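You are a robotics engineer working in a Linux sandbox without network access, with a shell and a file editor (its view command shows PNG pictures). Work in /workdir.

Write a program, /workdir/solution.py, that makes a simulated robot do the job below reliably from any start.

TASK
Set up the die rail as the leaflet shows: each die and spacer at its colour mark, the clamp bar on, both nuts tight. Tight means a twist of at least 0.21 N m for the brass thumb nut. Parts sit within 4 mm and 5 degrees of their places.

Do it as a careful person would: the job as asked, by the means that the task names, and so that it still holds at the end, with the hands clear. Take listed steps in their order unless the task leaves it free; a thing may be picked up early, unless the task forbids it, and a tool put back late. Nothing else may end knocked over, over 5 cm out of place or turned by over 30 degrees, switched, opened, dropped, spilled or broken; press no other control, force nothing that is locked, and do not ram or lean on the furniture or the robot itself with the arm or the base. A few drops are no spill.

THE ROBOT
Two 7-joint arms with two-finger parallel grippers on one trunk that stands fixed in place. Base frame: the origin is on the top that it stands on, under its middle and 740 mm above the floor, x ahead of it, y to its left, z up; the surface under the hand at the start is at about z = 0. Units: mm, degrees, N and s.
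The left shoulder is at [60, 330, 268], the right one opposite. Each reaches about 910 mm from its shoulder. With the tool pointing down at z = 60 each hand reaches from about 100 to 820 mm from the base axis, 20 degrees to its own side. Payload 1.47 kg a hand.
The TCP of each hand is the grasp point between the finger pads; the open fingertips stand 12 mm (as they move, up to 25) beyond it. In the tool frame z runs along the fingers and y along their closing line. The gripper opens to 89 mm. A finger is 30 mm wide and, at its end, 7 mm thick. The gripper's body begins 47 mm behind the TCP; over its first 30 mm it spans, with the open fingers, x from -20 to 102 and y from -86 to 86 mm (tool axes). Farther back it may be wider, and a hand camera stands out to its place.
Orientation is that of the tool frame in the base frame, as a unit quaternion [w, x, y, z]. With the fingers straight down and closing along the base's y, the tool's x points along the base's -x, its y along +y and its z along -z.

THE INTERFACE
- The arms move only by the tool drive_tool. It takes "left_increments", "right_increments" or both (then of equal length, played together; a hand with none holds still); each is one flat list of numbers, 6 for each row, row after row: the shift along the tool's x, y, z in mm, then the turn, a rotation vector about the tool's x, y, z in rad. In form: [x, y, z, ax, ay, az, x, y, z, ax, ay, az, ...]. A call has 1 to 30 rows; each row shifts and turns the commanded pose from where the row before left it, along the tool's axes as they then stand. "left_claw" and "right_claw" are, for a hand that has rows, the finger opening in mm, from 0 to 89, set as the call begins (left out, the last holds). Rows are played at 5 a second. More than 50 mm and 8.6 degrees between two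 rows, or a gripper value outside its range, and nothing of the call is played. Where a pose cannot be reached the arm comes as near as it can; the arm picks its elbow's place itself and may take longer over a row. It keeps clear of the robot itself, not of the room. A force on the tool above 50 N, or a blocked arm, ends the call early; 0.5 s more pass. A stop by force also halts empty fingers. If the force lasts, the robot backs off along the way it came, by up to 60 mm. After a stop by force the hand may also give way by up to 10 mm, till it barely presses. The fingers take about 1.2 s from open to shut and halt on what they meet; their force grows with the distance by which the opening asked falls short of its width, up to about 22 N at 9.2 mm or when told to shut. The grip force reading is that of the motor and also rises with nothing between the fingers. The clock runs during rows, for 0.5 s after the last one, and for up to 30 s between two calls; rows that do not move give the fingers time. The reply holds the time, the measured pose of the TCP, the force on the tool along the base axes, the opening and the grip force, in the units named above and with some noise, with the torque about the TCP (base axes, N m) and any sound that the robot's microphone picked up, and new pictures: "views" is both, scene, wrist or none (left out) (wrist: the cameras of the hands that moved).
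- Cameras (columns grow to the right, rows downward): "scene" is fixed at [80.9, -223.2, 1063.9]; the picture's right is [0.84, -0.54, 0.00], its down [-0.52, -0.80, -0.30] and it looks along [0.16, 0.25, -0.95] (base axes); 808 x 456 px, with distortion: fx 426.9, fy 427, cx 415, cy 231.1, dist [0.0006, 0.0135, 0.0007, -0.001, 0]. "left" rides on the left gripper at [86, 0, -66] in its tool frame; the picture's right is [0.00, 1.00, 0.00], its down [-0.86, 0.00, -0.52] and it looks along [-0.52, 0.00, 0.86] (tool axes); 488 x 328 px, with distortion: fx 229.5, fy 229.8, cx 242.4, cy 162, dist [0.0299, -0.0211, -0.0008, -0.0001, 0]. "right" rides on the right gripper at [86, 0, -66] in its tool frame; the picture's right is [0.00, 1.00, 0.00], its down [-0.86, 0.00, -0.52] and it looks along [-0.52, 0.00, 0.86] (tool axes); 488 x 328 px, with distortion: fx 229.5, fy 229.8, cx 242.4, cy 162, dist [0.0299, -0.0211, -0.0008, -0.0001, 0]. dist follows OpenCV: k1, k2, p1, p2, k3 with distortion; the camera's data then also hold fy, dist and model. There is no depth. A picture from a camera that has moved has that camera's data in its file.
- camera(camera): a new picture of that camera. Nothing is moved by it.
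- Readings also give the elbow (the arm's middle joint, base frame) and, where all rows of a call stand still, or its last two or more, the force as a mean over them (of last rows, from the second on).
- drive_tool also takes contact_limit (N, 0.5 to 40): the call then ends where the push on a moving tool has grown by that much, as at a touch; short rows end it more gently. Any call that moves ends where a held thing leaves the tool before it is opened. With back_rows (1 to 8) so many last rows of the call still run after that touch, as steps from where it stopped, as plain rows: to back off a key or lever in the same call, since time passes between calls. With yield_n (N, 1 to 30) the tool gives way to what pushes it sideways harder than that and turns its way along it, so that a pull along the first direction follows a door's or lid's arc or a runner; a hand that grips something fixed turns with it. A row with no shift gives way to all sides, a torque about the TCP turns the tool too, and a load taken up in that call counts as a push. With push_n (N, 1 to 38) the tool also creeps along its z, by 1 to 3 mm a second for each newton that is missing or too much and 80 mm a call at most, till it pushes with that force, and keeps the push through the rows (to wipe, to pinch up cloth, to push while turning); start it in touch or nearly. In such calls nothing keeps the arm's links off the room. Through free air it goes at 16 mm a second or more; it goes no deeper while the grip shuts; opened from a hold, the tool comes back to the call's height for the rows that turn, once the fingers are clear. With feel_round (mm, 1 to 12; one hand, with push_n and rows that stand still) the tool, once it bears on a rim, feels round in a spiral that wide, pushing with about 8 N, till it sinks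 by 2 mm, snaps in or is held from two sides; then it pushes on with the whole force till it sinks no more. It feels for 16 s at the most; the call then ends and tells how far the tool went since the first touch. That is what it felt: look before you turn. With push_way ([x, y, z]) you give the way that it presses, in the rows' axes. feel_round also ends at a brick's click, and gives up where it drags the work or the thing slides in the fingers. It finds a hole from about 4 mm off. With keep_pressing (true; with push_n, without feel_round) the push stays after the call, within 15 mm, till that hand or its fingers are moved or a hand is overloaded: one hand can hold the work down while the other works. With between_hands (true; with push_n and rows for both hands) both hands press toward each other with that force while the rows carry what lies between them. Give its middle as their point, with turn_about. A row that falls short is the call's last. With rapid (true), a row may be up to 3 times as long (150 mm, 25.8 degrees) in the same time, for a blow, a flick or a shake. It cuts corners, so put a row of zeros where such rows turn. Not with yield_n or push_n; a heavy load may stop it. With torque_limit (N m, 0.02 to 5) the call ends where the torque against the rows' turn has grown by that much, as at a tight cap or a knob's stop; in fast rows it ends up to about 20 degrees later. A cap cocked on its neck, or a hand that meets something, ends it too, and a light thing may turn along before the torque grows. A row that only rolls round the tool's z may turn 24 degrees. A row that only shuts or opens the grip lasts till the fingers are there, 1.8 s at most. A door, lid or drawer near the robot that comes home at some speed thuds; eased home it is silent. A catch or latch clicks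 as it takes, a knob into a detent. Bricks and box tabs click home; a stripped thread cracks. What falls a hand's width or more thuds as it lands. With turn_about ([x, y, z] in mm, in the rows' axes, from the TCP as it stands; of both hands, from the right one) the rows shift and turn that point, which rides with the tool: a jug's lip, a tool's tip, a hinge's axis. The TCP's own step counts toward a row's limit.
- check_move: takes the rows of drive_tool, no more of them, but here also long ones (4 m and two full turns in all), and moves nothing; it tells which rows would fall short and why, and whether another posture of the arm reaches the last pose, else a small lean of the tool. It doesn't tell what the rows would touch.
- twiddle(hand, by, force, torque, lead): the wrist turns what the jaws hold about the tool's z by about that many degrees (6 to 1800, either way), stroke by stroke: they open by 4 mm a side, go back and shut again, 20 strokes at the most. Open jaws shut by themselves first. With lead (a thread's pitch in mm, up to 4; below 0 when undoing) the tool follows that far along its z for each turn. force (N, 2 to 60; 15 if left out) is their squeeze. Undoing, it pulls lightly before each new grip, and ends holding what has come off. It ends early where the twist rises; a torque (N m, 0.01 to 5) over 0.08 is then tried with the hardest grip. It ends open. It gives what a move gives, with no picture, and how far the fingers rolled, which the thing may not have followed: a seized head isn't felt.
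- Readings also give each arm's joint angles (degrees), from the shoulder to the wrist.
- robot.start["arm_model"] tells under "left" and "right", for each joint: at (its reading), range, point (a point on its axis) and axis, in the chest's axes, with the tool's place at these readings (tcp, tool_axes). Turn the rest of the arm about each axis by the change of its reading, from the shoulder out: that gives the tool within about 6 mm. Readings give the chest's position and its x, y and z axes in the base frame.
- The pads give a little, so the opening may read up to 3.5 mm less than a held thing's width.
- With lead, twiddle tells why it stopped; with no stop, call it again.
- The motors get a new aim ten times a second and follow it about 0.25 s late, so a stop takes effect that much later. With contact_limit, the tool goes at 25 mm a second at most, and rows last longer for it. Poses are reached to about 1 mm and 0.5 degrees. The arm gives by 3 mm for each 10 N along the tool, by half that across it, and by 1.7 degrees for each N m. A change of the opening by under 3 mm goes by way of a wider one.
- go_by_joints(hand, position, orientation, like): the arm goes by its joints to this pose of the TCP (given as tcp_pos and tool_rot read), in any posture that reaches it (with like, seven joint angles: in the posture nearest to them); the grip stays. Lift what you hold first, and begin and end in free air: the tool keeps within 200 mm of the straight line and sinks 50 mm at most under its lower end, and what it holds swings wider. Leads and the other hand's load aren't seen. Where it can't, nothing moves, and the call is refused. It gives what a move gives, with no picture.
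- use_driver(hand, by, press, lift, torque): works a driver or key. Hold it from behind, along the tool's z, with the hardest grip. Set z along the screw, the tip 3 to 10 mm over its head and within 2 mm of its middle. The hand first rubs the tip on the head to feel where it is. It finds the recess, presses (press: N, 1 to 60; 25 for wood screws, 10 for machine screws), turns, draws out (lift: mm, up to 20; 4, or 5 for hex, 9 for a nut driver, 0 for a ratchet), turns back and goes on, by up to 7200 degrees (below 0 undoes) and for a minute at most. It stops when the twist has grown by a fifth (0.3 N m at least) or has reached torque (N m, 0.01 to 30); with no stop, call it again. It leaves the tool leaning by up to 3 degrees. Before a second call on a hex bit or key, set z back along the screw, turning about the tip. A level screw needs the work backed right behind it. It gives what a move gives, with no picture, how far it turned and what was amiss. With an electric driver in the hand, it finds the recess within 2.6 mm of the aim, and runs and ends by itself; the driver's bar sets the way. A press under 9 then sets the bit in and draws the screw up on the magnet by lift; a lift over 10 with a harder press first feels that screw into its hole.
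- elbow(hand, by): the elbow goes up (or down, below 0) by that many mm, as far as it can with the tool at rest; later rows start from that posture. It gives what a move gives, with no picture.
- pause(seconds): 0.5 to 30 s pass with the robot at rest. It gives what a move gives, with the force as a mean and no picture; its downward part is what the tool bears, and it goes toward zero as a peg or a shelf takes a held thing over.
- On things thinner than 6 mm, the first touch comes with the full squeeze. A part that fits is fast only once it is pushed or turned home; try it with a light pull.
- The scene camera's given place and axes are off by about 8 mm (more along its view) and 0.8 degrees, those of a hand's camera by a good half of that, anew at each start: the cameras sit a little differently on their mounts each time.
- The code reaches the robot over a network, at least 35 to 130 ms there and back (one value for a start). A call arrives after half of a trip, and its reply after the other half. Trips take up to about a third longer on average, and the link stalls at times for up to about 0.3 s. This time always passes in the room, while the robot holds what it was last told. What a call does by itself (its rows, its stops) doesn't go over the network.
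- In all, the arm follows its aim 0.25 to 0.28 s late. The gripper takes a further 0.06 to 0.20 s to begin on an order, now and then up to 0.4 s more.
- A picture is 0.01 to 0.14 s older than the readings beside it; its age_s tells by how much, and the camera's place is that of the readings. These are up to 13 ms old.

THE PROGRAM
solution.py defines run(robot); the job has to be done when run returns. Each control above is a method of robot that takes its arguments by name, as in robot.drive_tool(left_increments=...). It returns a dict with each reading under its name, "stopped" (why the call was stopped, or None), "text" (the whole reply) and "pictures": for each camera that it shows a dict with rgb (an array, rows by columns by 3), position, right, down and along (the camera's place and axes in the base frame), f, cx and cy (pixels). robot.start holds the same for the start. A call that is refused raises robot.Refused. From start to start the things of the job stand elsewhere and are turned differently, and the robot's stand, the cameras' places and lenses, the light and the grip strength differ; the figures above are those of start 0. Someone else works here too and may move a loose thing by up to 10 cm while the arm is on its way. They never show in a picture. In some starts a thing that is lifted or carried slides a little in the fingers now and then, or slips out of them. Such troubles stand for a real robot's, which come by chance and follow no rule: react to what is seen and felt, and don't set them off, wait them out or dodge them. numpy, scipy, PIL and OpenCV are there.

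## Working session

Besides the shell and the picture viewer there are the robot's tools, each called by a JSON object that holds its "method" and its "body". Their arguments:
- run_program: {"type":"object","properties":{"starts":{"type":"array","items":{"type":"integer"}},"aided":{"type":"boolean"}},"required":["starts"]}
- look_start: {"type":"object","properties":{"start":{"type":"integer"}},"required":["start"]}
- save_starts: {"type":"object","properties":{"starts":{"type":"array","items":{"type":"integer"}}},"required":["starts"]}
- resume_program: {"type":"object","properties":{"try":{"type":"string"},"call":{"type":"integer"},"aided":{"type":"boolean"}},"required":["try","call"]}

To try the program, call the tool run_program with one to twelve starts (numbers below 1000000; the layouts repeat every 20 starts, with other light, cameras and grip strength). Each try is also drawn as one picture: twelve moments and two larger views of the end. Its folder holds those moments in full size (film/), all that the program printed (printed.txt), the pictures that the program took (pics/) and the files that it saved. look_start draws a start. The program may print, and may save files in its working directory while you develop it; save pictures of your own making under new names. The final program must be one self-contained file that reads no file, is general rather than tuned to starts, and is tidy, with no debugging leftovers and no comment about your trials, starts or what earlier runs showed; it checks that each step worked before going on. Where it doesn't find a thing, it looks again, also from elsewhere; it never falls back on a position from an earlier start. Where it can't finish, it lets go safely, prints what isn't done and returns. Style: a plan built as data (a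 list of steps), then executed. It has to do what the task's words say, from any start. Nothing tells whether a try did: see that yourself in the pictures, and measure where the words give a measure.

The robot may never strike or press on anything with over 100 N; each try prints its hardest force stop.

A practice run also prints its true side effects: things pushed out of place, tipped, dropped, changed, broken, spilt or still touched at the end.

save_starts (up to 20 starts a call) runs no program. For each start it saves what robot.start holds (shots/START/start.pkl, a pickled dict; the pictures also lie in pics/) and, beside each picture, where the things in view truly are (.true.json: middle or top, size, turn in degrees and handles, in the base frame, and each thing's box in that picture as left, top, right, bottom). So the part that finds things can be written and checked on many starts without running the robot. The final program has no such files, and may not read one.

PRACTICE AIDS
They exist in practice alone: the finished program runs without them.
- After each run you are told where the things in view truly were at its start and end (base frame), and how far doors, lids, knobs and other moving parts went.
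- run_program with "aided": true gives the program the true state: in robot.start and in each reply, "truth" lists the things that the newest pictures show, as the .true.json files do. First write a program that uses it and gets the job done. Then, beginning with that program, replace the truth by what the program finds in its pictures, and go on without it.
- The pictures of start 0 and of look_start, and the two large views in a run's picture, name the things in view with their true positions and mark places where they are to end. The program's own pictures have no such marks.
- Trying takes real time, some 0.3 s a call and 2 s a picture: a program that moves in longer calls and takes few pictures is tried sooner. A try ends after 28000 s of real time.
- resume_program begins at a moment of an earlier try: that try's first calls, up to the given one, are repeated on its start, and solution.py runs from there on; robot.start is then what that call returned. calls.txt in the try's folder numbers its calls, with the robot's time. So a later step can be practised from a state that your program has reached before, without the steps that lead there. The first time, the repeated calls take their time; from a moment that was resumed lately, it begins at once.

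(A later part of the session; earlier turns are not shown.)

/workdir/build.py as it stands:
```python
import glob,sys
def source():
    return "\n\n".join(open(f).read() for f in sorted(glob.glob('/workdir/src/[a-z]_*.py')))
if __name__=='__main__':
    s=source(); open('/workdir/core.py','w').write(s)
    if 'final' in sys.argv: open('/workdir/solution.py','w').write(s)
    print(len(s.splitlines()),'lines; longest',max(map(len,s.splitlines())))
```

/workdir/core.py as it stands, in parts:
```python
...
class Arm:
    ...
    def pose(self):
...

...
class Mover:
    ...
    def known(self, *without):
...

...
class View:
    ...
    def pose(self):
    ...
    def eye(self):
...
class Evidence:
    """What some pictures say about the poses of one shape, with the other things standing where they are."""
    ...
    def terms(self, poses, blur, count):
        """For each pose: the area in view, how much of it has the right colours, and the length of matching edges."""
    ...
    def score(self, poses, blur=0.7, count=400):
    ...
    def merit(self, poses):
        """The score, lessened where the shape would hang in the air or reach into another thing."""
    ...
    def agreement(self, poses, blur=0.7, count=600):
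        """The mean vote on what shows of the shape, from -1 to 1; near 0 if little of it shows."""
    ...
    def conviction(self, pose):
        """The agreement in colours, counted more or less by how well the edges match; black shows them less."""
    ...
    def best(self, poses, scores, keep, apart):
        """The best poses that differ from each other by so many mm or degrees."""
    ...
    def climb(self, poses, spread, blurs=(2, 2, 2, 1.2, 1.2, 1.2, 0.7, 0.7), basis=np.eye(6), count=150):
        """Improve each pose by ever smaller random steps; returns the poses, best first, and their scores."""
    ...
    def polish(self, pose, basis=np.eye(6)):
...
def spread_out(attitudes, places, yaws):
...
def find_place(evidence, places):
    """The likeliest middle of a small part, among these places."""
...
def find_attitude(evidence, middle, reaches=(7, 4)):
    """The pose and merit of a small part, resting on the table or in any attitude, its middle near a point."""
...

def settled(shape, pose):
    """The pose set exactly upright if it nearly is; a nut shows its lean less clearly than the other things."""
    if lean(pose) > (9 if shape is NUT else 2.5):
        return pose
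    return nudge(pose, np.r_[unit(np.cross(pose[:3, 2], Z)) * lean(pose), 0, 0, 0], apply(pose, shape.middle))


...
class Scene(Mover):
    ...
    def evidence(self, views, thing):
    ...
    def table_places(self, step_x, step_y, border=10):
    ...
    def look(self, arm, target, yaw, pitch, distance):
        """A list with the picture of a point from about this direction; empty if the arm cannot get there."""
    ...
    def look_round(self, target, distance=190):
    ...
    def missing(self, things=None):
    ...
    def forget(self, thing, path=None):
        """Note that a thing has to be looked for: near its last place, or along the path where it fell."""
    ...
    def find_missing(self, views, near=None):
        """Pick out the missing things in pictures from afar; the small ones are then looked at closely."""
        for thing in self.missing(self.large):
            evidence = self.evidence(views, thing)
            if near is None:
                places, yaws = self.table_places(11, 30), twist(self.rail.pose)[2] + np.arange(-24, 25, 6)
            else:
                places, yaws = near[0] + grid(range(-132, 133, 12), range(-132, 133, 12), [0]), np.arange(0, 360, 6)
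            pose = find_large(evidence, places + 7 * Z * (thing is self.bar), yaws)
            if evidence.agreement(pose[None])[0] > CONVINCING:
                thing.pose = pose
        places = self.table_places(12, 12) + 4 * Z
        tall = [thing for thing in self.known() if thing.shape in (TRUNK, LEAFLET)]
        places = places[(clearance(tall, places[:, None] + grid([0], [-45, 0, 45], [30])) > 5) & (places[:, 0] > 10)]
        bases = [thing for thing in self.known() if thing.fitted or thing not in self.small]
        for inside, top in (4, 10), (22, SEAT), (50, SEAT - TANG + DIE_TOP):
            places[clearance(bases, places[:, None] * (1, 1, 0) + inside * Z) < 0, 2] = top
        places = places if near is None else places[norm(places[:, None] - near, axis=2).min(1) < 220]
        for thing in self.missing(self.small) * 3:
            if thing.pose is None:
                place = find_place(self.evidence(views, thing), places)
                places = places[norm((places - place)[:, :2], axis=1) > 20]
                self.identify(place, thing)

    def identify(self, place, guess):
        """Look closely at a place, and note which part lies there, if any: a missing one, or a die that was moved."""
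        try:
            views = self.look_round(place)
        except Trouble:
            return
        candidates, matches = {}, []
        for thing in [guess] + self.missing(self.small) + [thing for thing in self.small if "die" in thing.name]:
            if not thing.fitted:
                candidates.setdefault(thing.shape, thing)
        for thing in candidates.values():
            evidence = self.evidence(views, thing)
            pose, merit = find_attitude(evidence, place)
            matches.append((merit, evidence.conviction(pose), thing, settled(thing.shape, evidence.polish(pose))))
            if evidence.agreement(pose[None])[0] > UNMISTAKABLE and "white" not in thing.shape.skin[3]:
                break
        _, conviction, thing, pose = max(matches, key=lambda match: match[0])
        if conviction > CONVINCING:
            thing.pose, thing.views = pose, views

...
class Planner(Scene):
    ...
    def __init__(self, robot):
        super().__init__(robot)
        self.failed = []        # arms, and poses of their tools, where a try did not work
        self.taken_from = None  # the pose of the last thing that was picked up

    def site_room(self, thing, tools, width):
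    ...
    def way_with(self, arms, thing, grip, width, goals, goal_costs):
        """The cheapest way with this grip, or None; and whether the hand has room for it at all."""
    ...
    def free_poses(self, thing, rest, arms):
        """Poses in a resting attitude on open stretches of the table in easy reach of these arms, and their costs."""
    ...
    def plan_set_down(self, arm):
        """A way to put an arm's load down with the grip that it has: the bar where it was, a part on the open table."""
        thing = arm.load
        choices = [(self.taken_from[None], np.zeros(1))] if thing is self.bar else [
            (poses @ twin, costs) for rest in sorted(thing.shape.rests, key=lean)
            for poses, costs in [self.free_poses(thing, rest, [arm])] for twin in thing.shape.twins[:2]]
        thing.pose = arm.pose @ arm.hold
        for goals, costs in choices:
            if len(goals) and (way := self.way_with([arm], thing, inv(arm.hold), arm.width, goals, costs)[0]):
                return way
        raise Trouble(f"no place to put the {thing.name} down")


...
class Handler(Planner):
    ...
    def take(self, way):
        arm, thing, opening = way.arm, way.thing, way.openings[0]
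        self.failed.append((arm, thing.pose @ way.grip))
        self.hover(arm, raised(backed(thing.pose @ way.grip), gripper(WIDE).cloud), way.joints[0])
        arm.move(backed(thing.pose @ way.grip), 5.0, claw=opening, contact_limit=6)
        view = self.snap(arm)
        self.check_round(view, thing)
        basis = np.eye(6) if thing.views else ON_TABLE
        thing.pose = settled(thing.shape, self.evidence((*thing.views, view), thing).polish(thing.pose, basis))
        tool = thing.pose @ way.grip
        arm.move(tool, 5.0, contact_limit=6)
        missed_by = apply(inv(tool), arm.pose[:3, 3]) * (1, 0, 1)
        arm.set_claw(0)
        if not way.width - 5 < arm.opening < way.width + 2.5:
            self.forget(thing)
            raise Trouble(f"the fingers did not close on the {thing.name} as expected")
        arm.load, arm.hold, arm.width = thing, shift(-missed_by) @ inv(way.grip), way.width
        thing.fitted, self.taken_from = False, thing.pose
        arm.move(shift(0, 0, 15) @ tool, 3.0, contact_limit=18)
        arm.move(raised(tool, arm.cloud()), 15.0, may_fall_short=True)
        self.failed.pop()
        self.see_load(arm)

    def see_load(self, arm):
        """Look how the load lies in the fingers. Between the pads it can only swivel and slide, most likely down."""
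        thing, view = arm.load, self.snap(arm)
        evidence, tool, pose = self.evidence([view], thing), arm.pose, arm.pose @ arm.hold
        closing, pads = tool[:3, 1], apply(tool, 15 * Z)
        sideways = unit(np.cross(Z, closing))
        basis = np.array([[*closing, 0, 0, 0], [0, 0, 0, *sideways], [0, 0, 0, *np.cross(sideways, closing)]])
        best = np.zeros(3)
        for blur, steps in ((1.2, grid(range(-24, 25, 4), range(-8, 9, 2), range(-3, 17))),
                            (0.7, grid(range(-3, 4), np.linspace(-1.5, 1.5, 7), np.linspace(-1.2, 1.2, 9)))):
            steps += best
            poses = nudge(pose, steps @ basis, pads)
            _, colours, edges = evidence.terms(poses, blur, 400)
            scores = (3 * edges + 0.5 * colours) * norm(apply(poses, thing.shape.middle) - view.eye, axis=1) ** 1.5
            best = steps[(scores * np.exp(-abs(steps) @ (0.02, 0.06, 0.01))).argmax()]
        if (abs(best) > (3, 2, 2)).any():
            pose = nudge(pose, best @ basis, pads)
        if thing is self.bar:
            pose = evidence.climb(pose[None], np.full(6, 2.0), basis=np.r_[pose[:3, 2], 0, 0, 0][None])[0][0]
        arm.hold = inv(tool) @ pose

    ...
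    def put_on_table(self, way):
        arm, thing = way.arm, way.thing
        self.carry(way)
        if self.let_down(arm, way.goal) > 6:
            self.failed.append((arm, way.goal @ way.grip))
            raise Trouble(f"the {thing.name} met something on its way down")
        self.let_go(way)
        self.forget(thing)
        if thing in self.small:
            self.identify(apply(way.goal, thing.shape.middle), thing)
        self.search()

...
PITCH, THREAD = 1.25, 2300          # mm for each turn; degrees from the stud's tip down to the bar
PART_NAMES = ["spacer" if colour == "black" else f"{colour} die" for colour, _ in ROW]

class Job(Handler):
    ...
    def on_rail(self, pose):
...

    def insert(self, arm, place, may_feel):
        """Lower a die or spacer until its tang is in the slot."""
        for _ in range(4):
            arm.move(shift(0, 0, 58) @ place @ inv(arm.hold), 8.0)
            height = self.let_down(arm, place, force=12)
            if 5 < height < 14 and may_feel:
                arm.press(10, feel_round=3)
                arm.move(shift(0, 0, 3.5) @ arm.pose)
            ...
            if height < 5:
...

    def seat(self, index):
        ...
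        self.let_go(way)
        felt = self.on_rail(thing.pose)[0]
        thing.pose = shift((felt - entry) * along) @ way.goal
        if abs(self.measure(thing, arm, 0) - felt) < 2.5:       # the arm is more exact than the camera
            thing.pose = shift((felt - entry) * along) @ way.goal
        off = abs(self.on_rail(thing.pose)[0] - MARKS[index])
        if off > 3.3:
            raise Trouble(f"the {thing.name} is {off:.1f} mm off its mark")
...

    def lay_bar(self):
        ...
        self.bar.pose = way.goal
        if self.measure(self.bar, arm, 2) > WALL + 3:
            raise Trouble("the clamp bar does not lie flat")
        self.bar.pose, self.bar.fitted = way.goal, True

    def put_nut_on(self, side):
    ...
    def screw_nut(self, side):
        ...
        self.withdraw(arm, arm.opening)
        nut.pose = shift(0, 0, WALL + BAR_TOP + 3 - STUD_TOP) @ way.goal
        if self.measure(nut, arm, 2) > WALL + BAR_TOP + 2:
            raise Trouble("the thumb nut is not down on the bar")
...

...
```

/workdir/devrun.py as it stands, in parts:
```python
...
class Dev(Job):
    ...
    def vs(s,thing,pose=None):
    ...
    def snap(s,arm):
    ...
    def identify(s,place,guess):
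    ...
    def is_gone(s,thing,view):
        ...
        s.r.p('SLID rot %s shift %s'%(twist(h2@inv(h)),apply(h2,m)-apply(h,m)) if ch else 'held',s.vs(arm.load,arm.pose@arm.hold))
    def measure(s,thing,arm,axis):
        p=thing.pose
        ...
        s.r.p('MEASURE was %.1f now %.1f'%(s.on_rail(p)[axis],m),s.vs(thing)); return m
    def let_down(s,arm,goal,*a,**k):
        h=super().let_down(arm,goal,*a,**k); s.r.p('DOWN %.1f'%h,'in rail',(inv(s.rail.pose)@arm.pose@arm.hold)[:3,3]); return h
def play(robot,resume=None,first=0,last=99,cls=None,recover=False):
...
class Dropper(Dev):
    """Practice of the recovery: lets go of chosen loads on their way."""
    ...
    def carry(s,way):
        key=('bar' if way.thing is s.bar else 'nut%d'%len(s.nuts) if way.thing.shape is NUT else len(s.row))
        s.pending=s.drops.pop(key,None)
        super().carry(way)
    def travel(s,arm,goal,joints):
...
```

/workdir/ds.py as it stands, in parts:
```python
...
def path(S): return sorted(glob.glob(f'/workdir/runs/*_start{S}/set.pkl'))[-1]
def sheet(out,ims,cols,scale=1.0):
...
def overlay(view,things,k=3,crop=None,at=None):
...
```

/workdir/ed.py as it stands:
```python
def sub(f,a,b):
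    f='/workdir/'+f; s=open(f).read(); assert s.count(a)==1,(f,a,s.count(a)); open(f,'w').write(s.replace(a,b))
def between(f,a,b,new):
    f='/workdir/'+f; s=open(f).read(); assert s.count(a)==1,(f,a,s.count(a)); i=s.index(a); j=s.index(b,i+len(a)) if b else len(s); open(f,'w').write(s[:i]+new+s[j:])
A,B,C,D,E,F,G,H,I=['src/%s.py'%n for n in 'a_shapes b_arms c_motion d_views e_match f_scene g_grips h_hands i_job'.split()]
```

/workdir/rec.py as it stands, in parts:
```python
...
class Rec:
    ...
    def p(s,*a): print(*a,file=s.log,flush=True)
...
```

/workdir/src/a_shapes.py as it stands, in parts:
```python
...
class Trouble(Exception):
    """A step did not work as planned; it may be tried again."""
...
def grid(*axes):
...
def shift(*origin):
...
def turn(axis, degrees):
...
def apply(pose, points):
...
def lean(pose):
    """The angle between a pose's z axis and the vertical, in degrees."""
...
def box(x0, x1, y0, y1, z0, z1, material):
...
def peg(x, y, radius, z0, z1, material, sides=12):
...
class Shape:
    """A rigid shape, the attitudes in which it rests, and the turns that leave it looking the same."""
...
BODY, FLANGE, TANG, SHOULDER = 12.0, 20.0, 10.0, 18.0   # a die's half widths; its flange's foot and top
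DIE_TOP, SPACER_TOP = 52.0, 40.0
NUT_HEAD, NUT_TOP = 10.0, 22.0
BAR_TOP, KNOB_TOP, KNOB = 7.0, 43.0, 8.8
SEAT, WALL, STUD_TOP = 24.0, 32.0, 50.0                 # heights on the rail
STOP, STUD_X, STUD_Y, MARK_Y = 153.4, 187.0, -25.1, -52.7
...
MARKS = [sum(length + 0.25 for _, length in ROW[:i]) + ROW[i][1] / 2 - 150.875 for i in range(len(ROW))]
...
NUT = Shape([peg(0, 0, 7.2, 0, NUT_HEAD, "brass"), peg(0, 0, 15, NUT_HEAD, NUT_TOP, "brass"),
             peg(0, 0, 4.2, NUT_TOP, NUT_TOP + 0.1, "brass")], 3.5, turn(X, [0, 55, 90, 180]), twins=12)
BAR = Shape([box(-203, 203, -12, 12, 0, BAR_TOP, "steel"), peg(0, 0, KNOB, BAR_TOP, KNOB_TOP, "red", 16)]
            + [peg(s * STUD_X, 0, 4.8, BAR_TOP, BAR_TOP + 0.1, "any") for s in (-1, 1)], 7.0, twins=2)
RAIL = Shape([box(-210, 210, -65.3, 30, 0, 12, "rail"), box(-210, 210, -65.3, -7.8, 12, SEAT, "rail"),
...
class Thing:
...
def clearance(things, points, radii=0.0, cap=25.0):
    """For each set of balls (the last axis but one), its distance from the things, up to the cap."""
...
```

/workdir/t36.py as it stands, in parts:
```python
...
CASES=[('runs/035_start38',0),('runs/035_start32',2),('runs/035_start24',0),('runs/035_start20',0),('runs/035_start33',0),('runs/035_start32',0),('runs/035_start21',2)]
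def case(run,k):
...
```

View /workdir/view/a.png

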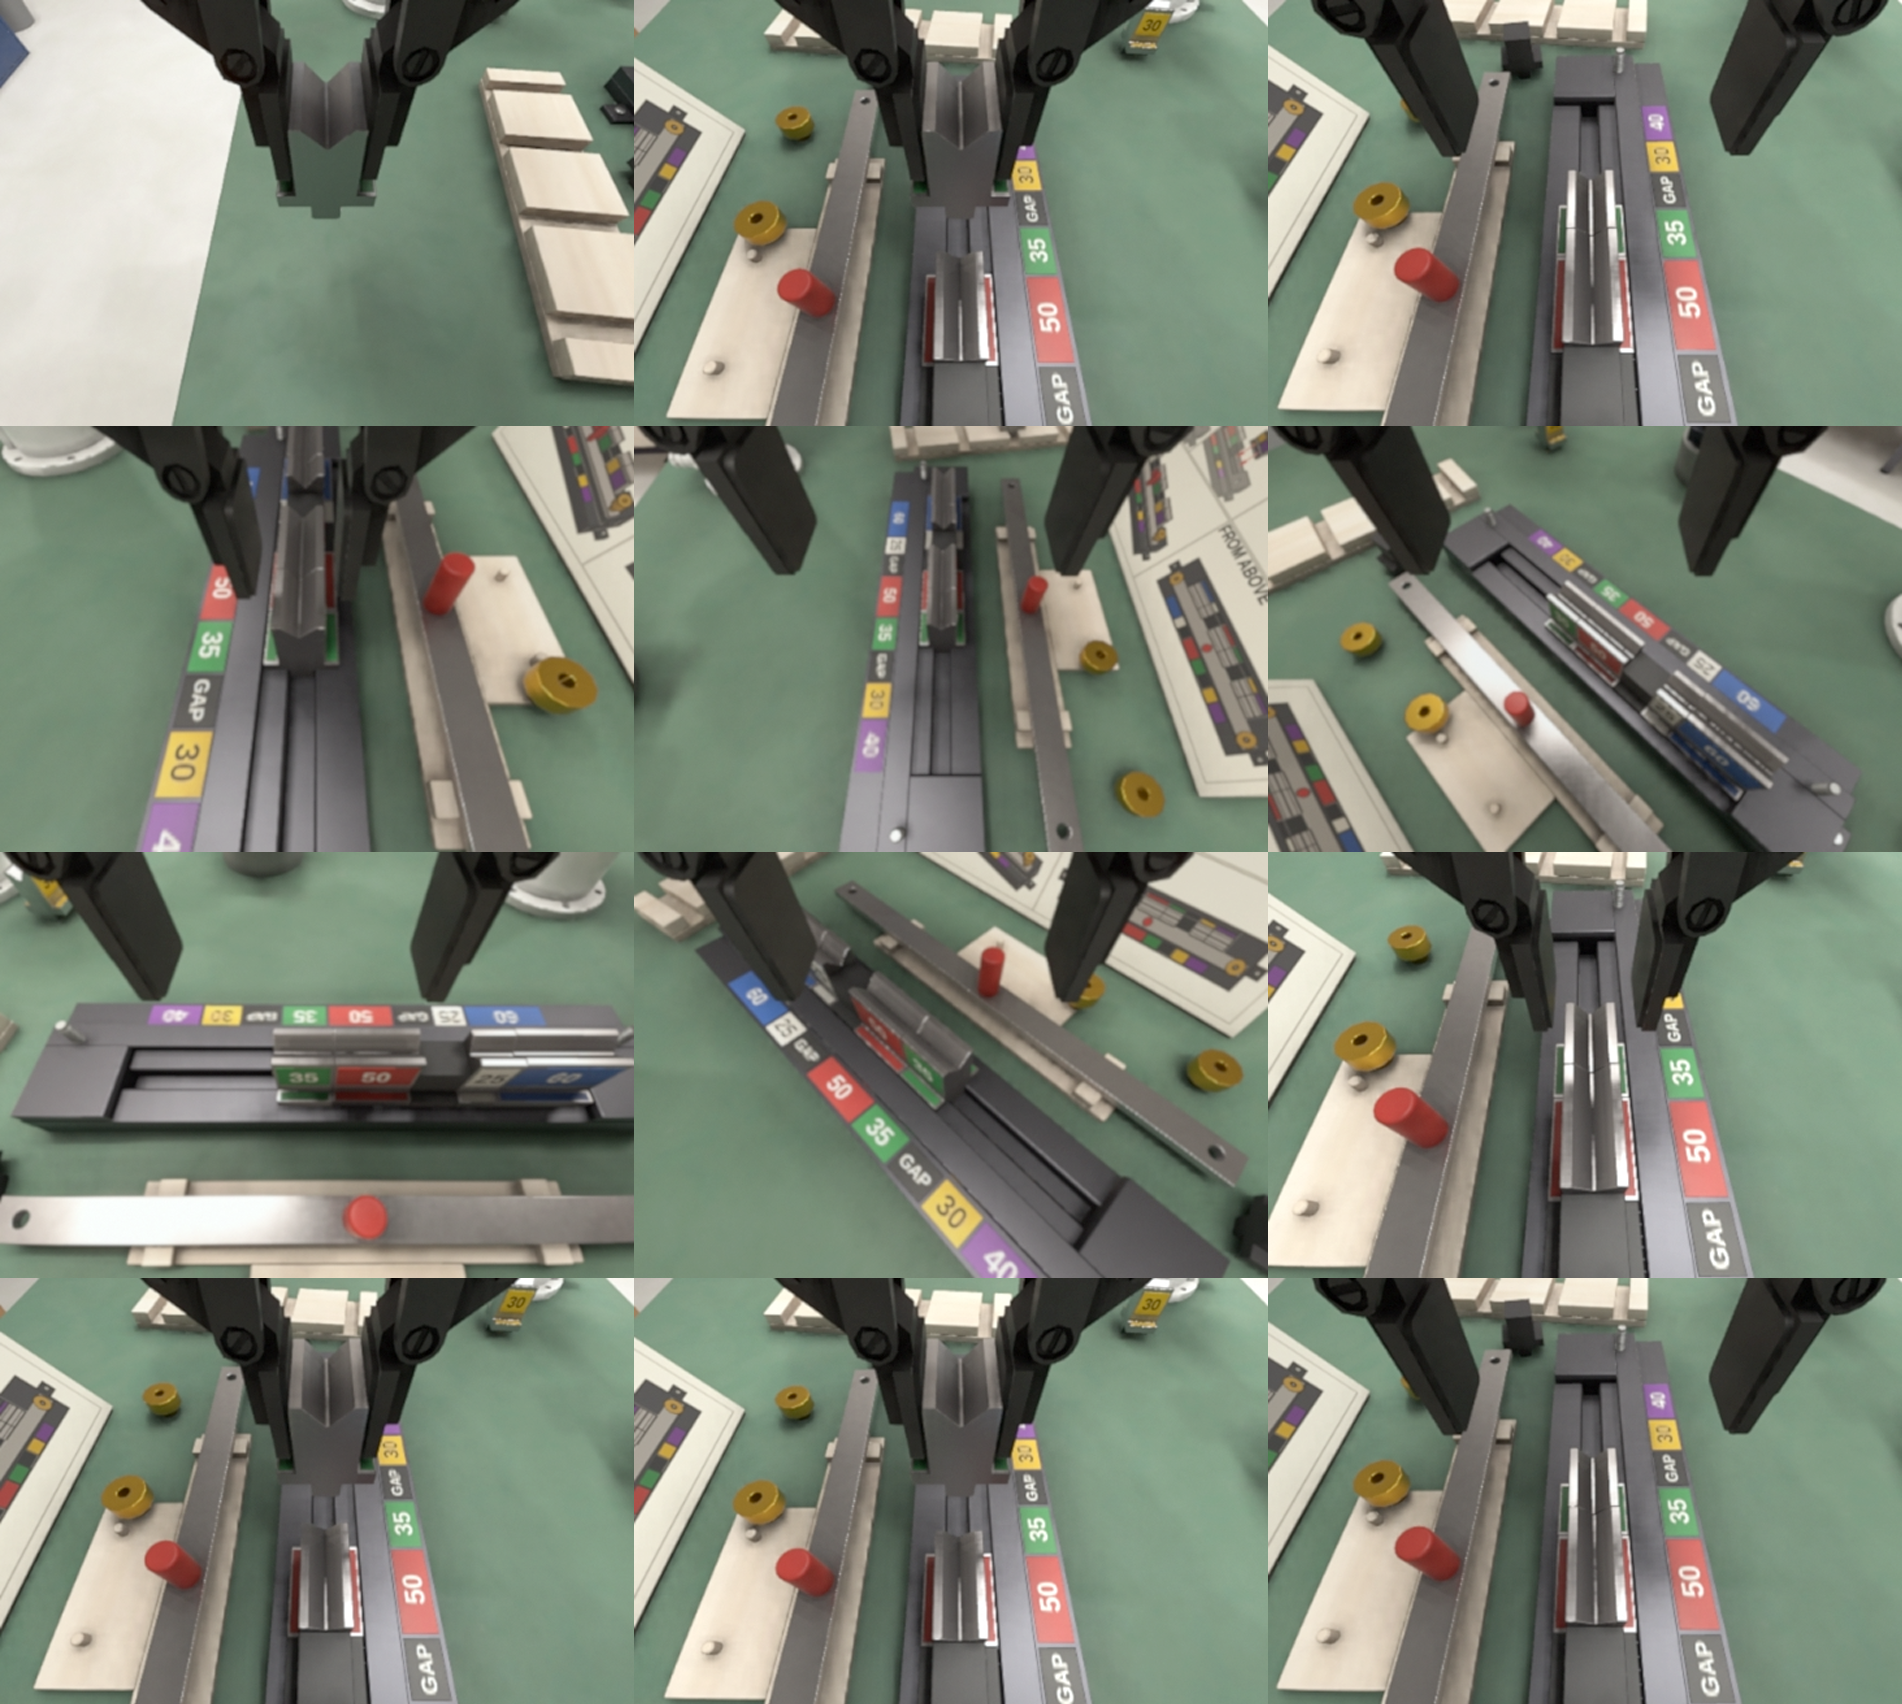

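```bash
cd /workdir; cat > e1.py <<'E'
from ed import *
sub(A,'''BAR = Shape([box(-203, 203, -12, 12, 0, BAR_TOP, "steel"), peg(0, 0, KNOB, BAR_TOP, KNOB_TOP, "red", 16)]
            + [peg(s * STUD_X, 0, 4.8, BAR_TOP, BAR_TOP + 0.1, "any") for s in (-1, 1)], 7.0, twins=2)''',
'''KNOB = Shape([peg(0, 0, 8.8, BAR_TOP, KNOB_TOP, "red", 16)], 5.0, turn(X, [0, 45, 90]), twins=16)
BAR = Shape([box(-203, 203, -12, 12, 0, BAR_TOP, "steel"), *KNOB.solids]
            + [peg(s * STUD_X, 0, 4.8, BAR_TOP, BAR_TOP + 0.1, "any") for s in (-1, 1)], 7.0, turn(X, [0, 90]), twins=2)''')
sub(A,'BAR_TOP, KNOB_TOP, KNOB = 7.0, 43.0, 8.8','BAR_TOP, KNOB_TOP = 7.0, 43.0')
sub(E,'''def settled(''','''def find_bar(evidence, knob):
    """The pose of the clamp bar in any attitude, the middle of its knob near a point."""
    yaws, pitches, rolls = grid(range(0, 180, 3), range(-8, 9, 4), range(0, 360, 30)).T
    attitudes = turn(Z, yaws) @ turn(Y, pitches) @ turn(X, rolls) @ shift(-KNOB.middle)
    poses = spread_out(attitudes, knob + 4 * np.vstack([np.zeros(3), np.eye(3), -np.eye(3)]), [0])
    poses = poses[np.argsort(-evidence.score(poses, 3, 60))[:2000]]
    poses = evidence.best(poses, evidence.score(poses, 2), 10, (30, 20))
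    for spread, keep in (np.array([10, 1.5, 1.5, 3, 3, 3]), 4), (np.array([5, 0.6, 0.6, 2, 1.5, 1.5]), 1):
        poses = np.vstack([evidence.climb(pose[None], 1, basis=spread[:, None] * np.kron(np.eye(2), pose[:3, :3].T),
                                          count=400)[0] for pose in poses])
        poses = evidence.best(poses, evidence.merit(poses), keep, (2, 4))
    return poses[0]


def settled(''')
E
python3 e1.py; python3 build.py; grep -n "KNOB" src/*.py | cut -c1-100
cat > t37.py <<'E'
from t36 import *
ims=[]
for c in CASES:
    job,views,t=case(*c); t0=time.time()
    places=job.table_places(12,12)+4*Z
    bases=[th for th in job.known() if th.fitted or th not in job.small]
    for inside,top in (4,10),(22,SEAT),(50,SEAT-TANG+DIE_TOP): places[clearance(bases,places[:,None]*(1,1,0)+inside*Z)<0,2]=top
    places=places[norm(places-np.array(t['centre'])*(1,1,0),axis=1)<250]
    k=find_place(Evidence(views,KNOB,job.known()),places)
    ev=job.evidence(views,job.bar); p=find_bar(ev,k); q=ev.polish(p)
    print(c,'truth',t['centre'],t['yaw'],t['tilt'],'knob',k.round(),'| mid',apply(q,BAR.middle).round(1),'yaw %.1f lean %.1f pitch %.1f agr %.2f conv %.2f'%(np.degrees(np.arctan2(q[1,0],q[0,0])),lean(q),np.degrees(np.arcsin(q[2,0])),ev.agreement(q[None])[0],ev.conviction(q)),'t %.1f'%(time.time()-t0))
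    ims+=[overlay(v,[Thing('b',BAR,q)],1) for v in views]
sheet('view/a.png',ims,4)
E
export OMP_NUM_THREADS=1 OPENBLAS_NUM_THREADS=1; python3 t37.py
```

```text
1824 lines; longest 120
src/a_shapes.py:237:BAR_TOP, KNOB_TOP = 7.0, 43.0
src/a_shapes.py:267:KNOB = Shape([peg(0, 0, 8.8, BAR_TOP, KNOB_TOP, "red", 16)], 5.0, turn(X, [0, 45
src/a_shapes.py:268:BAR = Shape([box(-203, 203, -12, 12, 0, BAR_TOP, "steel"), *KNOB.solids]
src/e_match.py:179:    attitudes = turn(Z, yaws) @ turn(Y, pitches) @ turn(X, rolls) @ shift(-KNOB.m
('runs/035_start38', 0) truth [457.0, 96.0, 18.0] -97.0 90 knob [453.  96.  19.] | mid [456.9  95.4  16.7] yaw 82.8 lean 90.2 pitch 0.3 agr 0.61 conv 1.23 t 4.2
('runs/035_start32', 2) truth [414.0, 121.0, 16.0] -93.0 79 knob [416. 120.  18.] | mid [415.  122.   19.3] yaw 87.4 lean 74.2 pitch -0.7 agr 0.57 conv 1.14 t 3.8
('runs/035_start24', 0) truth [244.0, -107.0, 21.0] -91.0 139 knob [246. -95.  23.] | mid [248.  -99.8  20. ] yaw 89.2 lean 149.9 pitch -1.3 agr 0.74 conv 0.90 t 3.3
('runs/035_start20', 0) truth [299.0, -10.0, 54.0] -90.0 0 knob [297. -15.  43.] | mid [299.4  -9.7  52.9] yaw 89.9 lean 0.4 pitch 0.1 agr 0.52 conv 0.48 t 3.2
('runs/035_start33', 0) truth [172.0, -5.0, 22.0] -95.0 0 knob [173.  -5.  25.] | mid [172.2  -5.   21.2] yaw 84.7 lean 0.9 pitch 0.0 agr 0.69 conv 1.13 t 3.4
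('runs/035_start32', 0) truth [452.0, 116.0, 31.0] -72.0 3 knob [451. 116.  34.] | mid [451.4 116.4  30.6] yaw 108.2 lean 2.8 pitch 2.6 agr 0.60 conv 1.20 t 3.2
('runs/035_start21', 2) truth [432.0, 81.0, 32.0] -70.0 3 knob [432.  81.  35.] | mid [432.1  81.1  31.2] yaw 109.7 lean 2.9 pitch 2.8 agr 0.70 conv 1.04 t 3.2
```

```bash
cd /workdir; cat > e1.py <<'E'
from ed import *
sub(E,'''    """The pose of the clamp bar in any attitude, the middle of its knob near a point."""''','''    """The pose and merit of the clamp bar in any attitude, the middle of its knob near a point."""''')
sub(E,'''        poses = evidence.best(poses, evidence.merit(poses), keep, (2, 4))
    return poses[0]
''','''        poses = evidence.best(poses, evidence.merit(poses), keep, (2, 4))
    return poses[0], evidence.merit(poses)[0]
''')
sub(E,'''    """The pose set exactly upright if it nearly is; a nut shows its lean less clearly than the other things."""
    if lean(pose) > (9 if shape is NUT else 2.5):''','''    """The pose set exactly upright if it nearly is; the longer a thing is, the more clearly it shows its lean."""
    if lean(pose) > {NUT: 9, BAR: 1}.get(shape, 2.5):''')
sub(F,'''        for thing in self.missing(self.large):
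            evidence = self.evidence(views, thing)
''','''        for thing in self.missing(self.large):
            if thing is self.bar and thing in self.last_seen:
                continue
            evidence = self.evidence(views, thing)
''')
sub(F,'''        """Pick out the missing things in pictures from afar; the small ones are then looked at closely."""''',
'''        """Pick out the missing things in pictures from afar; small parts and a strayed bar then get a close look."""''')
sub(F,'''        for thing in self.missing(self.small) * 3:
            if thing.pose is None:
                place = find_place(self.evidence(views, thing), places)
''','''        for thing in self.missing(self.small + [self.bar]) * 3:
            if thing.pose is None:
                place = find_place(Evidence(views, KNOB if thing is self.bar else thing.shape, self.known()), places)
''')
sub(F,'''            views = self.look_round(place)
        except Trouble:
            return
        candidates, matches = {}, []
        for thing in [guess] + self.missing(self.small) + [thing for thing in self.small if "die" in thing.name]:
            if not thing.fitted:
''','''            views = self.look_round(place, 250 if guess is self.bar else 190)
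        except Trouble:
            return
        rivals = self.missing(self.small) + [thing for thing in self.small if "die" in thing.name]
        candidates, matches = {}, []
        for thing in [guess] + (rivals if guess in self.small else []):
            if not thing.fitted:
''')
sub(F,'pose, merit = find_attitude(evidence, place)','pose, merit = (find_bar if thing is self.bar else find_attitude)(evidence, place)')
sub(G,'''        self.taken_from = None  # the pose of the last thing that was picked up
''','')
between(G,'''        """A way to put an arm's load down with the grip''','''        raise Trouble(f"no place to put''','''        """A way to put an arm's load down on the open table, with the grip that it has."""
        thing = arm.load
        thing.pose = arm.pose @ arm.hold
        for rest, twin in itertools.product(sorted(thing.shape.rests, key=lean), thing.shape.twins[:2]):
            goals, costs = self.free_poses(thing, rest @ twin, [arm])
            if len(goals) and (way := self.way_with([arm], thing, inv(arm.hold), arm.width, goals, costs)[0]):
                return way
''')
sub(H,'        thing.fitted, self.taken_from = False, thing.pose\n','        thing.fitted = False\n')
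sub(H,'''        if thing in self.small:
            self.identify(apply(way.goal, thing.shape.middle), thing)
''','''        self.identify(apply(way.goal, thing.shape.middle), thing)
''')
sub(H,'''        best = np.zeros(3)
        for blur, steps in ((1.2, grid(range(-24, 25, 4),''','''        best, swivel = np.zeros(3), 56 if thing is self.bar else 24
        for blur, steps in ((1.2, grid(range(-swivel, swivel + 1, 4),''')
between(I,'    def measure(','    def insert(','''    def offset_of(self, thing, arm, axis):
        """Look how far a part sits from its pose, along one of the rail's axes; if it is off, from more sides."""
        views, offsets = [self.snap(arm)], np.linspace(-8, 12, 81)
        if self.is_gone(thing, views[0]):
            self.forget(thing)
            raise Trouble(f"the {thing.name} is not on the rail")
        poses = shift(offsets[:, None] * self.rail.pose[:3, axis]) @ thing.pose

        def best_fit():
            return self.evidence(views, thing).terms(poses, 0.7, 600)[2].argmax()

        if abs(offsets[best_fit()]) > PLAY:
            views += self.look_round(thing.middle)
        best = best_fit()
        if abs(offsets[best]) <= PLAY:      # the arm is more exact than the camera
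            return 0
        thing.pose = poses[best]
        return offsets[best]

''')
sub(I,'''        felt = self.on_rail(thing.pose)[0]
        thing.pose = shift((felt - entry) * along) @ way.goal
        if abs(self.measure(thing, arm, 0) - felt) < 2.5:       # the arm is more exact than the camera
            thing.pose = shift((felt - entry) * along) @ way.goal
        off = abs(self.on_rail(thing.pose)[0] - MARKS[index])
''','''        felt = self.on_rail(thing.pose)[0]
        thing.pose = shift((felt - entry) * along) @ way.goal
        off = abs(felt + self.offset_of(thing, arm, 0) - MARKS[index])
''')
sub(I,'''        if self.measure(self.bar, arm, 2) > WALL + 3:
            raise Trouble("the clamp bar does not lie flat")
        self.bar.pose, self.bar.fitted = way.goal, True
''','''        if self.offset_of(self.bar, arm, 2) > 3:
            raise Trouble("the clamp bar does not lie flat")
        self.bar.pose, self.bar.fitted = way.goal, True
''')
sub(I,'''        nut.pose = shift(0, 0, WALL + BAR_TOP + 3 - STUD_TOP) @ way.goal
        if self.measure(nut, arm, 2) > WALL + BAR_TOP + 2:''','''        nut.pose = shift(0, 0, WALL + BAR_TOP - STUD_TOP) @ way.goal
        if self.offset_of(nut, arm, 2) > 0:''')
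sub(I,'''PART_NAMES =''','''PLAY = 2.0                          # mm that a camera may be off when it checks a fitted part
PART_NAMES =''')
between('devrun.py','    def measure(','    def let_down(','''    def offset_of(s,thing,arm,axis):
        n=s.r.n; m=super().offset_of(thing,arm,axis)
        s.r.p('OFFSET %.1f%s'%(m,' SECOND LOOK' if s.r.n>n+1 else ''),s.vs(thing)); return m
''')
sub('devrun.py',"s.pending=s.drops.pop(key,None)","s.pending=s.drops.pop(key,None)\n        if isinstance(s.pending,list): s.drops[key]=s.pending[1:] or None; s.pending=s.pending[0]")
E
python3 e1.py; python3 build.py; grep -n "grounded" -A3 src/a_shapes.py | head -12; ls runs/035_start38/ck9* runs/035_start32/ck9* runs/035_start24/ck9* runs/034_*/ck9*; cat rec.py
```

```text
1830 lines; longest 120
169:        self.rests = np.array([self.grounded(rest) for rest in rests])
170-        self.twins = turn(Z, np.arange(twins) * 360 / twins)
171-
172:    def grounded(self, attitude):
173-        """The pose with this attitude that stands on the table, its middle over the origin."""
174-        return shift(*-apply(attitude, self.middle)[:2], -apply(attitude, self.corners)[:, 2].min()) @ attitude
175-
runs/034_start0/ck9_363.pkl
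runs/034_start10/ck9_434.pkl
runs/034_start11/ck9_321.pkl
runs/034_start14/ck9_440.pkl
runs/034_start15/ck9_426.pkl
runs/034_start17/ck9_295.pkl
runs/034_start3/ck9_335.pkl
runs/034_start8/ck9_315.pkl
runs/035_start24/ck9_475.pkl
runs/035_start32/ck9_552.pkl
runs/035_start38/ck9_668.pkl
"""Development only: a recording stand-in for the robot."""
import pickle,time,numpy as np
class Rec:
    def __init__(s,robot):
        s.robot=robot; s.start=robot.start; s.Refused=robot.Refused; s.n=0; s.checks=0
        s.log=open('log.txt','w'); s.f=open('rec.pkl','wb'); pickle.dump(('start',{},robot.start),s.f); s.t0=time.time()
        s.truth=[]; s.note(robot.start); s.last=time.time()
    def note(s,r):
        for t in r.get('truth') or []:
            s.truth=[u for u in s.truth if not(u['name']==t['name'] and (np.linalg.norm(np.subtract(u['centre'],t['centre']))<15 or t['name'] not in('gap spacer','brass thumb nut','die block')))]+[t]
    def p(s,*a): print(*a,file=s.log,flush=True)
    def __getattr__(s,name):
        def call(**kw):
            t=time.time(); think=t-s.last
            h=kw.get('hand') or ('left' if 'left_increments' in kw else 'right')
            short={k:(np.round(np.reshape(v,(-1,6)).sum(0)*[1,1,1,57.3,57.3,57.3],1).tolist() if 'increments' in k else np.round(v,1).tolist() if k in('position',) else v) for k,v in kw.items() if k not in('hand','orientation','like')}
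            short=' '.join('%s=%s'%(k.replace('_increments',''),v) for k,v in short.items())
            try: r=getattr(s.robot,name)(**kw)
            except s.Refused as e:
                s.p('   REFUSED',name,h,short,e,np.round(kw.get('like',0))); pickle.dump((name,kw,str(e)),s.f); s.last=time.time(); raise
            if name=='check_move': s.last=time.time(); s.n+=1; s.checks+=1; return r
            s.n+=1; pickle.dump((name,kw,r),s.f); s.f.flush(); s.note(r); s.last=time.time()
            if 't' in r:
                extra=r['text'].split('\n')[0][:300] if name=='twiddle' or 'push_n' in kw else ''
                dj=np.round(abs(np.subtract(r[h+'_joint angles'],kw['like'])).max()) if 'like' in kw else ''
                s.p('  %d t%.0f [%.1f+%.1f] %s %s %s -> %s F%s w%s g%s %s %s %s'%(s.n,r['t'],think,s.last-t,name[:5],h[0],short,r[h+'_tcp_pos'],r[h+'_ft_force'],r[h+'_grip_width'],r[h+'_grip_force'],dj,r['stopped'] or '',extra))
            return r
        return call
def load(path):
    out=[]
    with open(path,'rb') as f:
        while True:
            try: out.append(pickle.load(f))
            except EOFError: return out
```

```bash
cd /workdir; cat > solution.py <<'E'
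import sys; sys.path.insert(0,'/workdir')
from devrun import *
def run(robot):
    seed=int(os.getcwd().split('start')[-1].split('_')[0]); g=np.random.default_rng(seed)
    Dropper.drops={'bar':[float(g.choice([0,0,.3,.6,1.])) for _ in range(2)]}
    print(Dropper.drops); play(robot,cls=Dropper)
E
```

```text
(no output)
```

{"method": "run_program", "body": {"starts": [42,61,71,72,66,67], "aided": true}}

```text
start 42: the program ran to its end; ended at 1238 s after 452 calls; force stops 0; side effects: none; picture: runs/037_start42/film.png
truly, at the start (base frame, mm): green-marked die middle [335.0, 514.0, 26.0], turned -12.0 degrees; gap spacer middle [407.0, 486.0, 20.0], turned -121.0 degrees; purple-marked die middle [372.0, 384.0, 36.0], turned -90.0 degrees; white-marked die middle [547.0, 452.0, 26.0], turned 88.0 degrees; yellow-marked die middle [161.0, -196.0, 26.0], turned -168.0 degrees; blue-marked die middle [389.0, -330.0, 26.0], turned -58.0 degrees; gap spacer middle [415.0, -220.0, 30.0], turned -88.0 degrees; red-marked die middle [592.0, -222.0, 26.0], turned 149.0 degrees; clamp bar middle [419.0, 114.0, 36.0], turned -93.0 degrees; brass thumb nut middle [478.0, 147.0, 17.0], turned -93.0 degrees; brass thumb nut middle [489.0, 64.0, 17.0], turned 37.0 degrees; die block middle [334.0, 384.0, 10.0], turned -90.0 degrees; leaflet middle [623.0, 57.0, 133.0], turned -91.0 degrees; bar rest middle [448.0, 113.0, 8.0], turned -93.0 degrees; die block middle [378.0, -222.0, 10.0], turned -88.0 degrees
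truly, at the end (base frame, mm): green-marked die middle [325.0, 59.0, 40.0], turned -90.0 degrees; gap spacer middle [325.0, 141.0, 34.0], turned 90.0 degrees; purple-marked die middle [325.0, -41.0, 40.0], turned -90.0 degrees; white-marked die middle [325.0, 169.0, 40.0], turned 90.0 degrees; yellow-marked die middle [325.0, -4.0, 40.0], turned -90.0 degrees; blue-marked die middle [325.0, 211.0, 40.0], turned 90.0 degrees; gap spacer middle [325.0, 26.0, 34.0], turned -90.0 degrees; red-marked die middle [325.0, 101.0, 40.0], turned -90.0 degrees; clamp bar middle [300.0, 91.0, 54.0], turned -90.0 degrees; brass thumb nut middle [299.0, 277.0, 50.0], turned -119.0 degrees; brass thumb nut middle [299.0, -97.0, 50.0], turned -55.0 degrees; die block middle [334.0, 384.0, 10.0], turned -90.0 degrees
{'bar': [0.0, 0.6]}
9 lay_bar () trouble: the clamp bar slipped out of the fingers
9 lay_bar () trouble: the clamp bar slipped out of the fingers
done 1434

start 61: the program ran to its end; ended at 1377 s after 580 calls; force stops 0; side effects: none; picture: runs/037_start61/film.png
truly, at the start (base frame, mm): green-marked die middle [294.0, 284.0, 24.0], turned -168.0 degrees; gap spacer middle [341.0, 450.0, 20.0], turned -7.0 degrees; purple-marked die middle [405.0, 466.0, 26.0], turned -42.0 degrees; white-marked die middle [481.0, 226.0, 26.0], turned -44.0 degrees; yellow-marked die middle [220.0, -199.0, 26.0], turned 102.0 degrees; blue-marked die middle [347.0, -265.0, 36.0], turned -90.0 degrees; gap spacer middle [419.0, -365.0, 20.0], turned -7.0 degrees; red-marked die middle [579.0, -243.0, 26.0], turned 65.0 degrees; clamp bar middle [392.0, 80.0, 35.0], turned -82.0 degrees; brass thumb nut middle [473.0, 167.0, 11.0], turned 154.0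 degrees; brass thumb nut middle [477.0, 23.0, 17.0], turned -33.0 degrees; die block middle [385.0, -265.0, 10.0], turned -90.0 degrees; bar rest middle [435.0, 55.0, 8.0], turned -90.0 degrees; leaflet middle [622.0, 42.0, 133.0], turned -91.0 degrees; die block middle [385.0, 346.0, 10.0], turned -90.0 degrees
truly, at the end (base frame, mm): green-marked die middle [325.0, 9.0, 40.0], turned 90.0 degrees; gap spacer middle [325.0, 91.0, 34.0], turned -90.0 degrees; purple-marked die middle [325.0, -91.0, 40.0], turned -91.0 degrees; white-marked die middle [325.0, 119.0, 40.0], turned -90.0 degrees; yellow-marked die middle [325.0, -54.0, 40.0], turned 90.0 degrees; blue-marked die middle [325.0, 161.0, 40.0], turned -90.0 degrees; gap spacer middle [325.0, -24.0, 34.0], turned 90.0 degrees; red-marked die middle [325.0, 51.0, 40.0], turned 90.0 degrees; clamp bar middle [299.0, 39.0, 54.0], turned -90.0 degrees; brass thumb nut middle [299.0, 227.0, 50.0], turned 137.0 degrees; brass thumb nut middle [299.0, -147.0, 50.0], turned -128.0 degrees; die block middle [385.0, 346.0, 10.0], turned -90.0 degrees
{'bar': [0.3, 0.0]}
9 lay_bar () trouble: the clamp bar slipped out of the fingers
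9 lay_bar () trouble: the clamp bar slipped out of the fingers
11 screw_nut (1,) trouble: no longer in its place: thumb nut
done 1656

start 71: the program ran to its end; ended at 1315 s after 546 calls; force stops 0; side effects: none; picture: runs/037_start71/film.png
truly, at the start (base frame, mm): green-marked die middle [106.0, 60.0, 26.0], turned 75.0 degrees; gap spacer middle [322.0, 166.0, 20.0], turned -62.0 degrees; purple-marked die middle [348.0, 32.0, 26.0], turned -38.0 degrees; white-marked die middle [464.0, 181.0, 26.0], turned 116.0 degrees; yellow-marked die middle [140.0, -478.0, 26.0], turned -85.0 degrees; blue-marked die middle [414.0, -619.0, 26.0], turned -127.0 degrees; gap spacer middle [386.0, -443.0, 20.0], turned 86.0 degrees; red-marked die middle [477.0, -405.0, 26.0], turned 145.0 degrees; clamp bar middle [410.0, -210.0, 36.0], turned -90.0 degrees; brass thumb nut middle [468.0, -175.0, 17.0], turned -90.0 degrees; brass thumb nut middle [486.0, -239.0, 17.0], turned -55.0 degrees; die block middle [385.0, -515.0, 10.0], turned -90.0 degrees; die block middle [385.0, 95.0, 10.0], turned -90.0 degrees; bar rest middle [439.0, -210.0, 8.0], turned -90.0 degrees
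truly, at the end (base frame, mm): green-marked die middle [325.0, -241.0, 40.0], turned 90.0 degrees; gap spacer middle [325.0, -274.0, 34.0], turned -90.0 degrees; purple-marked die middle [325.0, -341.0, 40.0], turned -90.0 degrees; white-marked die middle [325.0, -131.0, 40.0], turned 90.0 degrees; yellow-marked die middle [325.0, -304.0, 40.0], turned 90.0 degrees; blue-marked die middle [325.0, -89.0, 40.0], turned -90.0 degrees; gap spacer middle [325.0, -159.0, 34.0], turned 90.0 degrees; red-marked die middle [325.0, -199.0, 40.0], turned -90.0 degrees; clamp bar middle [299.0, -209.0, 54.0], turned -90.0 degrees; brass thumb nut middle [299.0, -23.0, 50.0], turned -57.0 degrees; brass thumb nut middle [299.0, -397.0, 50.0], turned -63.0 degrees; die block middle [385.0, -515.0, 10.0], turned -90.0 degrees
{'bar': [1.0, 0.0]}
1 seat (0,) trouble: no longer in its place: blue die
9 lay_bar () trouble: the clamp bar slipped out of the fingers
9 lay_bar () trouble: the clamp bar slipped out of the fingers
done 1602

start 72: the program ran to its end; ended at 1474 s after 538 calls; force stops 0; side effects: none; picture: runs/037_start72/film.png
truly, at the start (base frame, mm): green-marked die middle [149.0, 217.0, 26.0], turned 3.0 degrees; gap spacer middle [189.0, 465.0, 20.0], turned 127.0 degrees; purple-marked die middle [350.0, 330.0, 24.0], turned 5.0 degrees; white-marked die middle [484.0, 318.0, 26.0], turned -2.0 degrees; yellow-marked die middle [438.0, -320.0, 26.0], turned -1.0 degrees; blue-marked die middle [347.0, -215.0, 36.0], turned -90.0 degrees; gap spacer middle [400.0, -136.0, 20.0], turned 151.0 degrees; red-marked die middle [617.0, -193.0, 26.0], turned 68.0 degrees; clamp bar middle [427.0, 113.0, 36.0], turned -88.0 degrees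; brass thumb nut middle [375.0, 265.0, 11.0], turned 8.0 degrees; brass thumb nut middle [499.0, 80.0, 17.0], turned 65.0 degrees; die block middle [385.0, -215.0, 10.0], turned -90.0 degrees; leaflet middle [629.0, 90.0, 133.0], turned -90.0 degrees; bar rest middle [456.0, 114.0, 8.0], turned -88.0 degrees; die block middle [385.0, 395.0, 10.0], turned -90.0 degrees
truly, at the end (base frame, mm): green-marked die middle [325.0, 59.0, 40.0], turned 90.0 degrees; gap spacer middle [325.0, 26.0, 34.0], turned -90.0 degrees; purple-marked die middle [325.0, -41.0, 40.0], turned -90.0 degrees; white-marked die middle [325.0, 169.0, 40.0], turned 90.0 degrees; yellow-marked die middle [325.0, -4.0, 40.0], turned 90.0 degrees; blue-marked die middle [325.0, 211.0, 40.0], turned -90.0 degrees; gap spacer middle [325.0, 141.0, 34.0], turned 90.0 degrees; red-marked die middle [325.0, 101.0, 40.0], turned 90.0 degrees; clamp bar middle [299.0, 91.0, 54.0], turned -90.0 degrees; brass thumb nut middle [299.0, 277.0, 50.0], turned -42.0 degrees; brass thumb nut middle [299.0, -97.0, 50.0], turned 56.0 degrees; die block middle [385.0, 395.0, 10.0], turned -90.0 degrees
{'bar': [1.0, 1.0]}
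8 seat (7,) trouble: the purple die slipped out of the fingers
9 lay_bar () trouble: the clamp bar slipped out of the fingers
9 lay_bar () trouble: the clamp bar slipped out of the fingers
done 1786

start 66: the program ran to its end; ended at 1365 s after 883 calls; force stops 0; side effects: none; picture: runs/037_start66/film.png
truly, at the start (base frame, mm): green-marked die middle [178.0, 235.0, 26.0], turned -58.0 degrees; gap spacer middle [272.0, 280.0, 20.0], turned -28.0 degrees; purple-marked die middle [335.0, 279.0, 26.0], turned 83.0 degrees; white-marked die middle [423.0, 248.0, 26.0], turned -15.0 degrees; yellow-marked die middle [82.0, -199.0, 26.0], turned 106.0 degrees; blue-marked die middle [288.0, -355.0, 26.0], turned 167.0 degrees; gap spacer middle [413.0, -346.0, 20.0], turned -70.0 degrees; red-marked die middle [459.0, -247.0, 36.0], turned -87.0 degrees; clamp bar middle [356.0, 30.0, 36.0], turned -88.0 degrees; brass thumb nut middle [406.0, -21.0, 17.0], turned 125.0 degrees; brass thumb nut middle [425.0, -75.0, 11.0], turned -161.0 degrees; leaflet middle [580.0, 32.0, 133.0], turned -88.0 degrees; bar rest middle [385.0, 31.0, 8.0], turned -88.0 degrees; die block middle [347.0, -254.0, 10.0], turned -87.0 degrees; die block middle [335.0, 345.0, 10.0], turned -90.0 degrees
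truly, at the end (base frame, mm): green-marked die middle [275.0, 9.0, 40.0], turned -90.0 degrees; gap spacer middle [275.0, 91.0, 34.0], turned 90.0 degrees; purple-marked die middle [275.0, -91.0, 40.0], turned 90.0 degrees; white-marked die middle [275.0, 119.0, 40.0], turned -90.0 degrees; yellow-marked die middle [275.0, -54.0, 40.0], turned -90.0 degrees; blue-marked die middle [275.0, 161.0, 40.0], turned -90.0 degrees; gap spacer middle [275.0, -24.0, 34.0], turned -90.0 degrees; red-marked die middle [275.0, 51.0, 40.0], turned -90.0 degrees; clamp bar middle [250.0, 41.0, 54.0], turned -90.0 degrees; brass thumb nut middle [249.0, 227.0, 50.0], turned 135.0 degrees; brass thumb nut middle [249.0, -147.0, 50.0], turned 147.0 degrees; die block middle [335.0, 345.0, 10.0], turned -90.0 degrees
{'bar': [1.0, 1.0]}
9 lay_bar () trouble: the clamp bar slipped out of the fingers
9 lay_bar () trouble: the clamp bar slipped out of the fingers
done 1806

start 67: the program ran to its end; ended at 999 s after 538 calls; force stops 0; side effects: none; picture: runs/037_start67/film.png
truly, at the start (base frame, mm): green-marked die middle [211.0, 179.0, 26.0], turned -54.0 degrees; gap spacer middle [262.0, 239.0, 15.0], turned -96.0 degrees; purple-marked die middle [331.0, 344.0, 36.0], turned -94.0 degrees; white-marked die middle [451.0, 260.0, 26.0], turned -112.0 degrees; yellow-marked die middle [100.0, -177.0, 26.0], turned -40.0 degrees; blue-marked die middle [300.0, -270.0, 20.0], turned 25.0 degrees; gap spacer middle [464.0, -347.0, 30.0], turned -85.0 degrees; red-marked die middle [416.0, -252.0, 26.0], turned -147.0 degrees; clamp bar middle [419.0, -2.0, 36.0], turned -93.0 degrees; brass thumb nut middle [491.0, 107.0, 11.0], turned -143.0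 degrees; brass thumb nut middle [465.0, 45.0, 17.0], turned 64.0 degrees; die block middle [426.0, -350.0, 10.0], turned -85.0 degrees; leaflet middle [629.0, -10.0, 133.0], turned -90.0 degrees; bar rest middle [448.0, -3.0, 8.0], turned -93.0 degrees; die block middle [294.0, 347.0, 10.0], turned -94.0 degrees
truly, at the end (base frame, mm): green-marked die middle [325.0, -41.0, 40.0], turned -90.0 degrees; gap spacer middle [325.0, -73.0, 34.0], turned -90.0 degrees; purple-marked die middle [325.0, -141.0, 40.0], turned -90.0 degrees; white-marked die middle [325.0, 69.0, 40.0], turned -90.0 degrees; yellow-marked die middle [325.0, -103.0, 40.0], turned -90.0 degrees; blue-marked die middle [325.0, 112.0, 40.0], turned 90.0 degrees; gap spacer middle [325.0, 42.0, 34.0], turned -90.0 degrees; red-marked die middle [325.0, 2.0, 40.0], turned -90.0 degrees; clamp bar middle [410.0, -6.0, 18.0], turned -91.0 degrees; brass thumb nut middle [491.0, 107.0, 11.0], turned -143.0 degrees; brass thumb nut middle [472.0, 46.0, 17.0], turned 66.0 degrees; die block middle [294.0, 347.0, 10.0], turned -94.0 degrees; die block middle [426.0, -350.0, 10.0], turned -85.0 degrees
{'bar': [0.6, 0.3]}
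9 lay_bar () trouble: the clamp bar slipped out of the fingers
9 lay_bar () trouble: no grip on the clamp bar
9 lay_bar () trouble: no grip on the clamp bar
9 lay_bar () trouble: no grip on the clamp bar
9 lay_bar () trouble: no grip on the clamp bar
9 lay_bar () trouble: no grip on the clamp bar
9 lay_bar () trouble: no grip on the clamp bar
9 lay_bar () trouble: no grip on the clamp bar
GAVE UP
```

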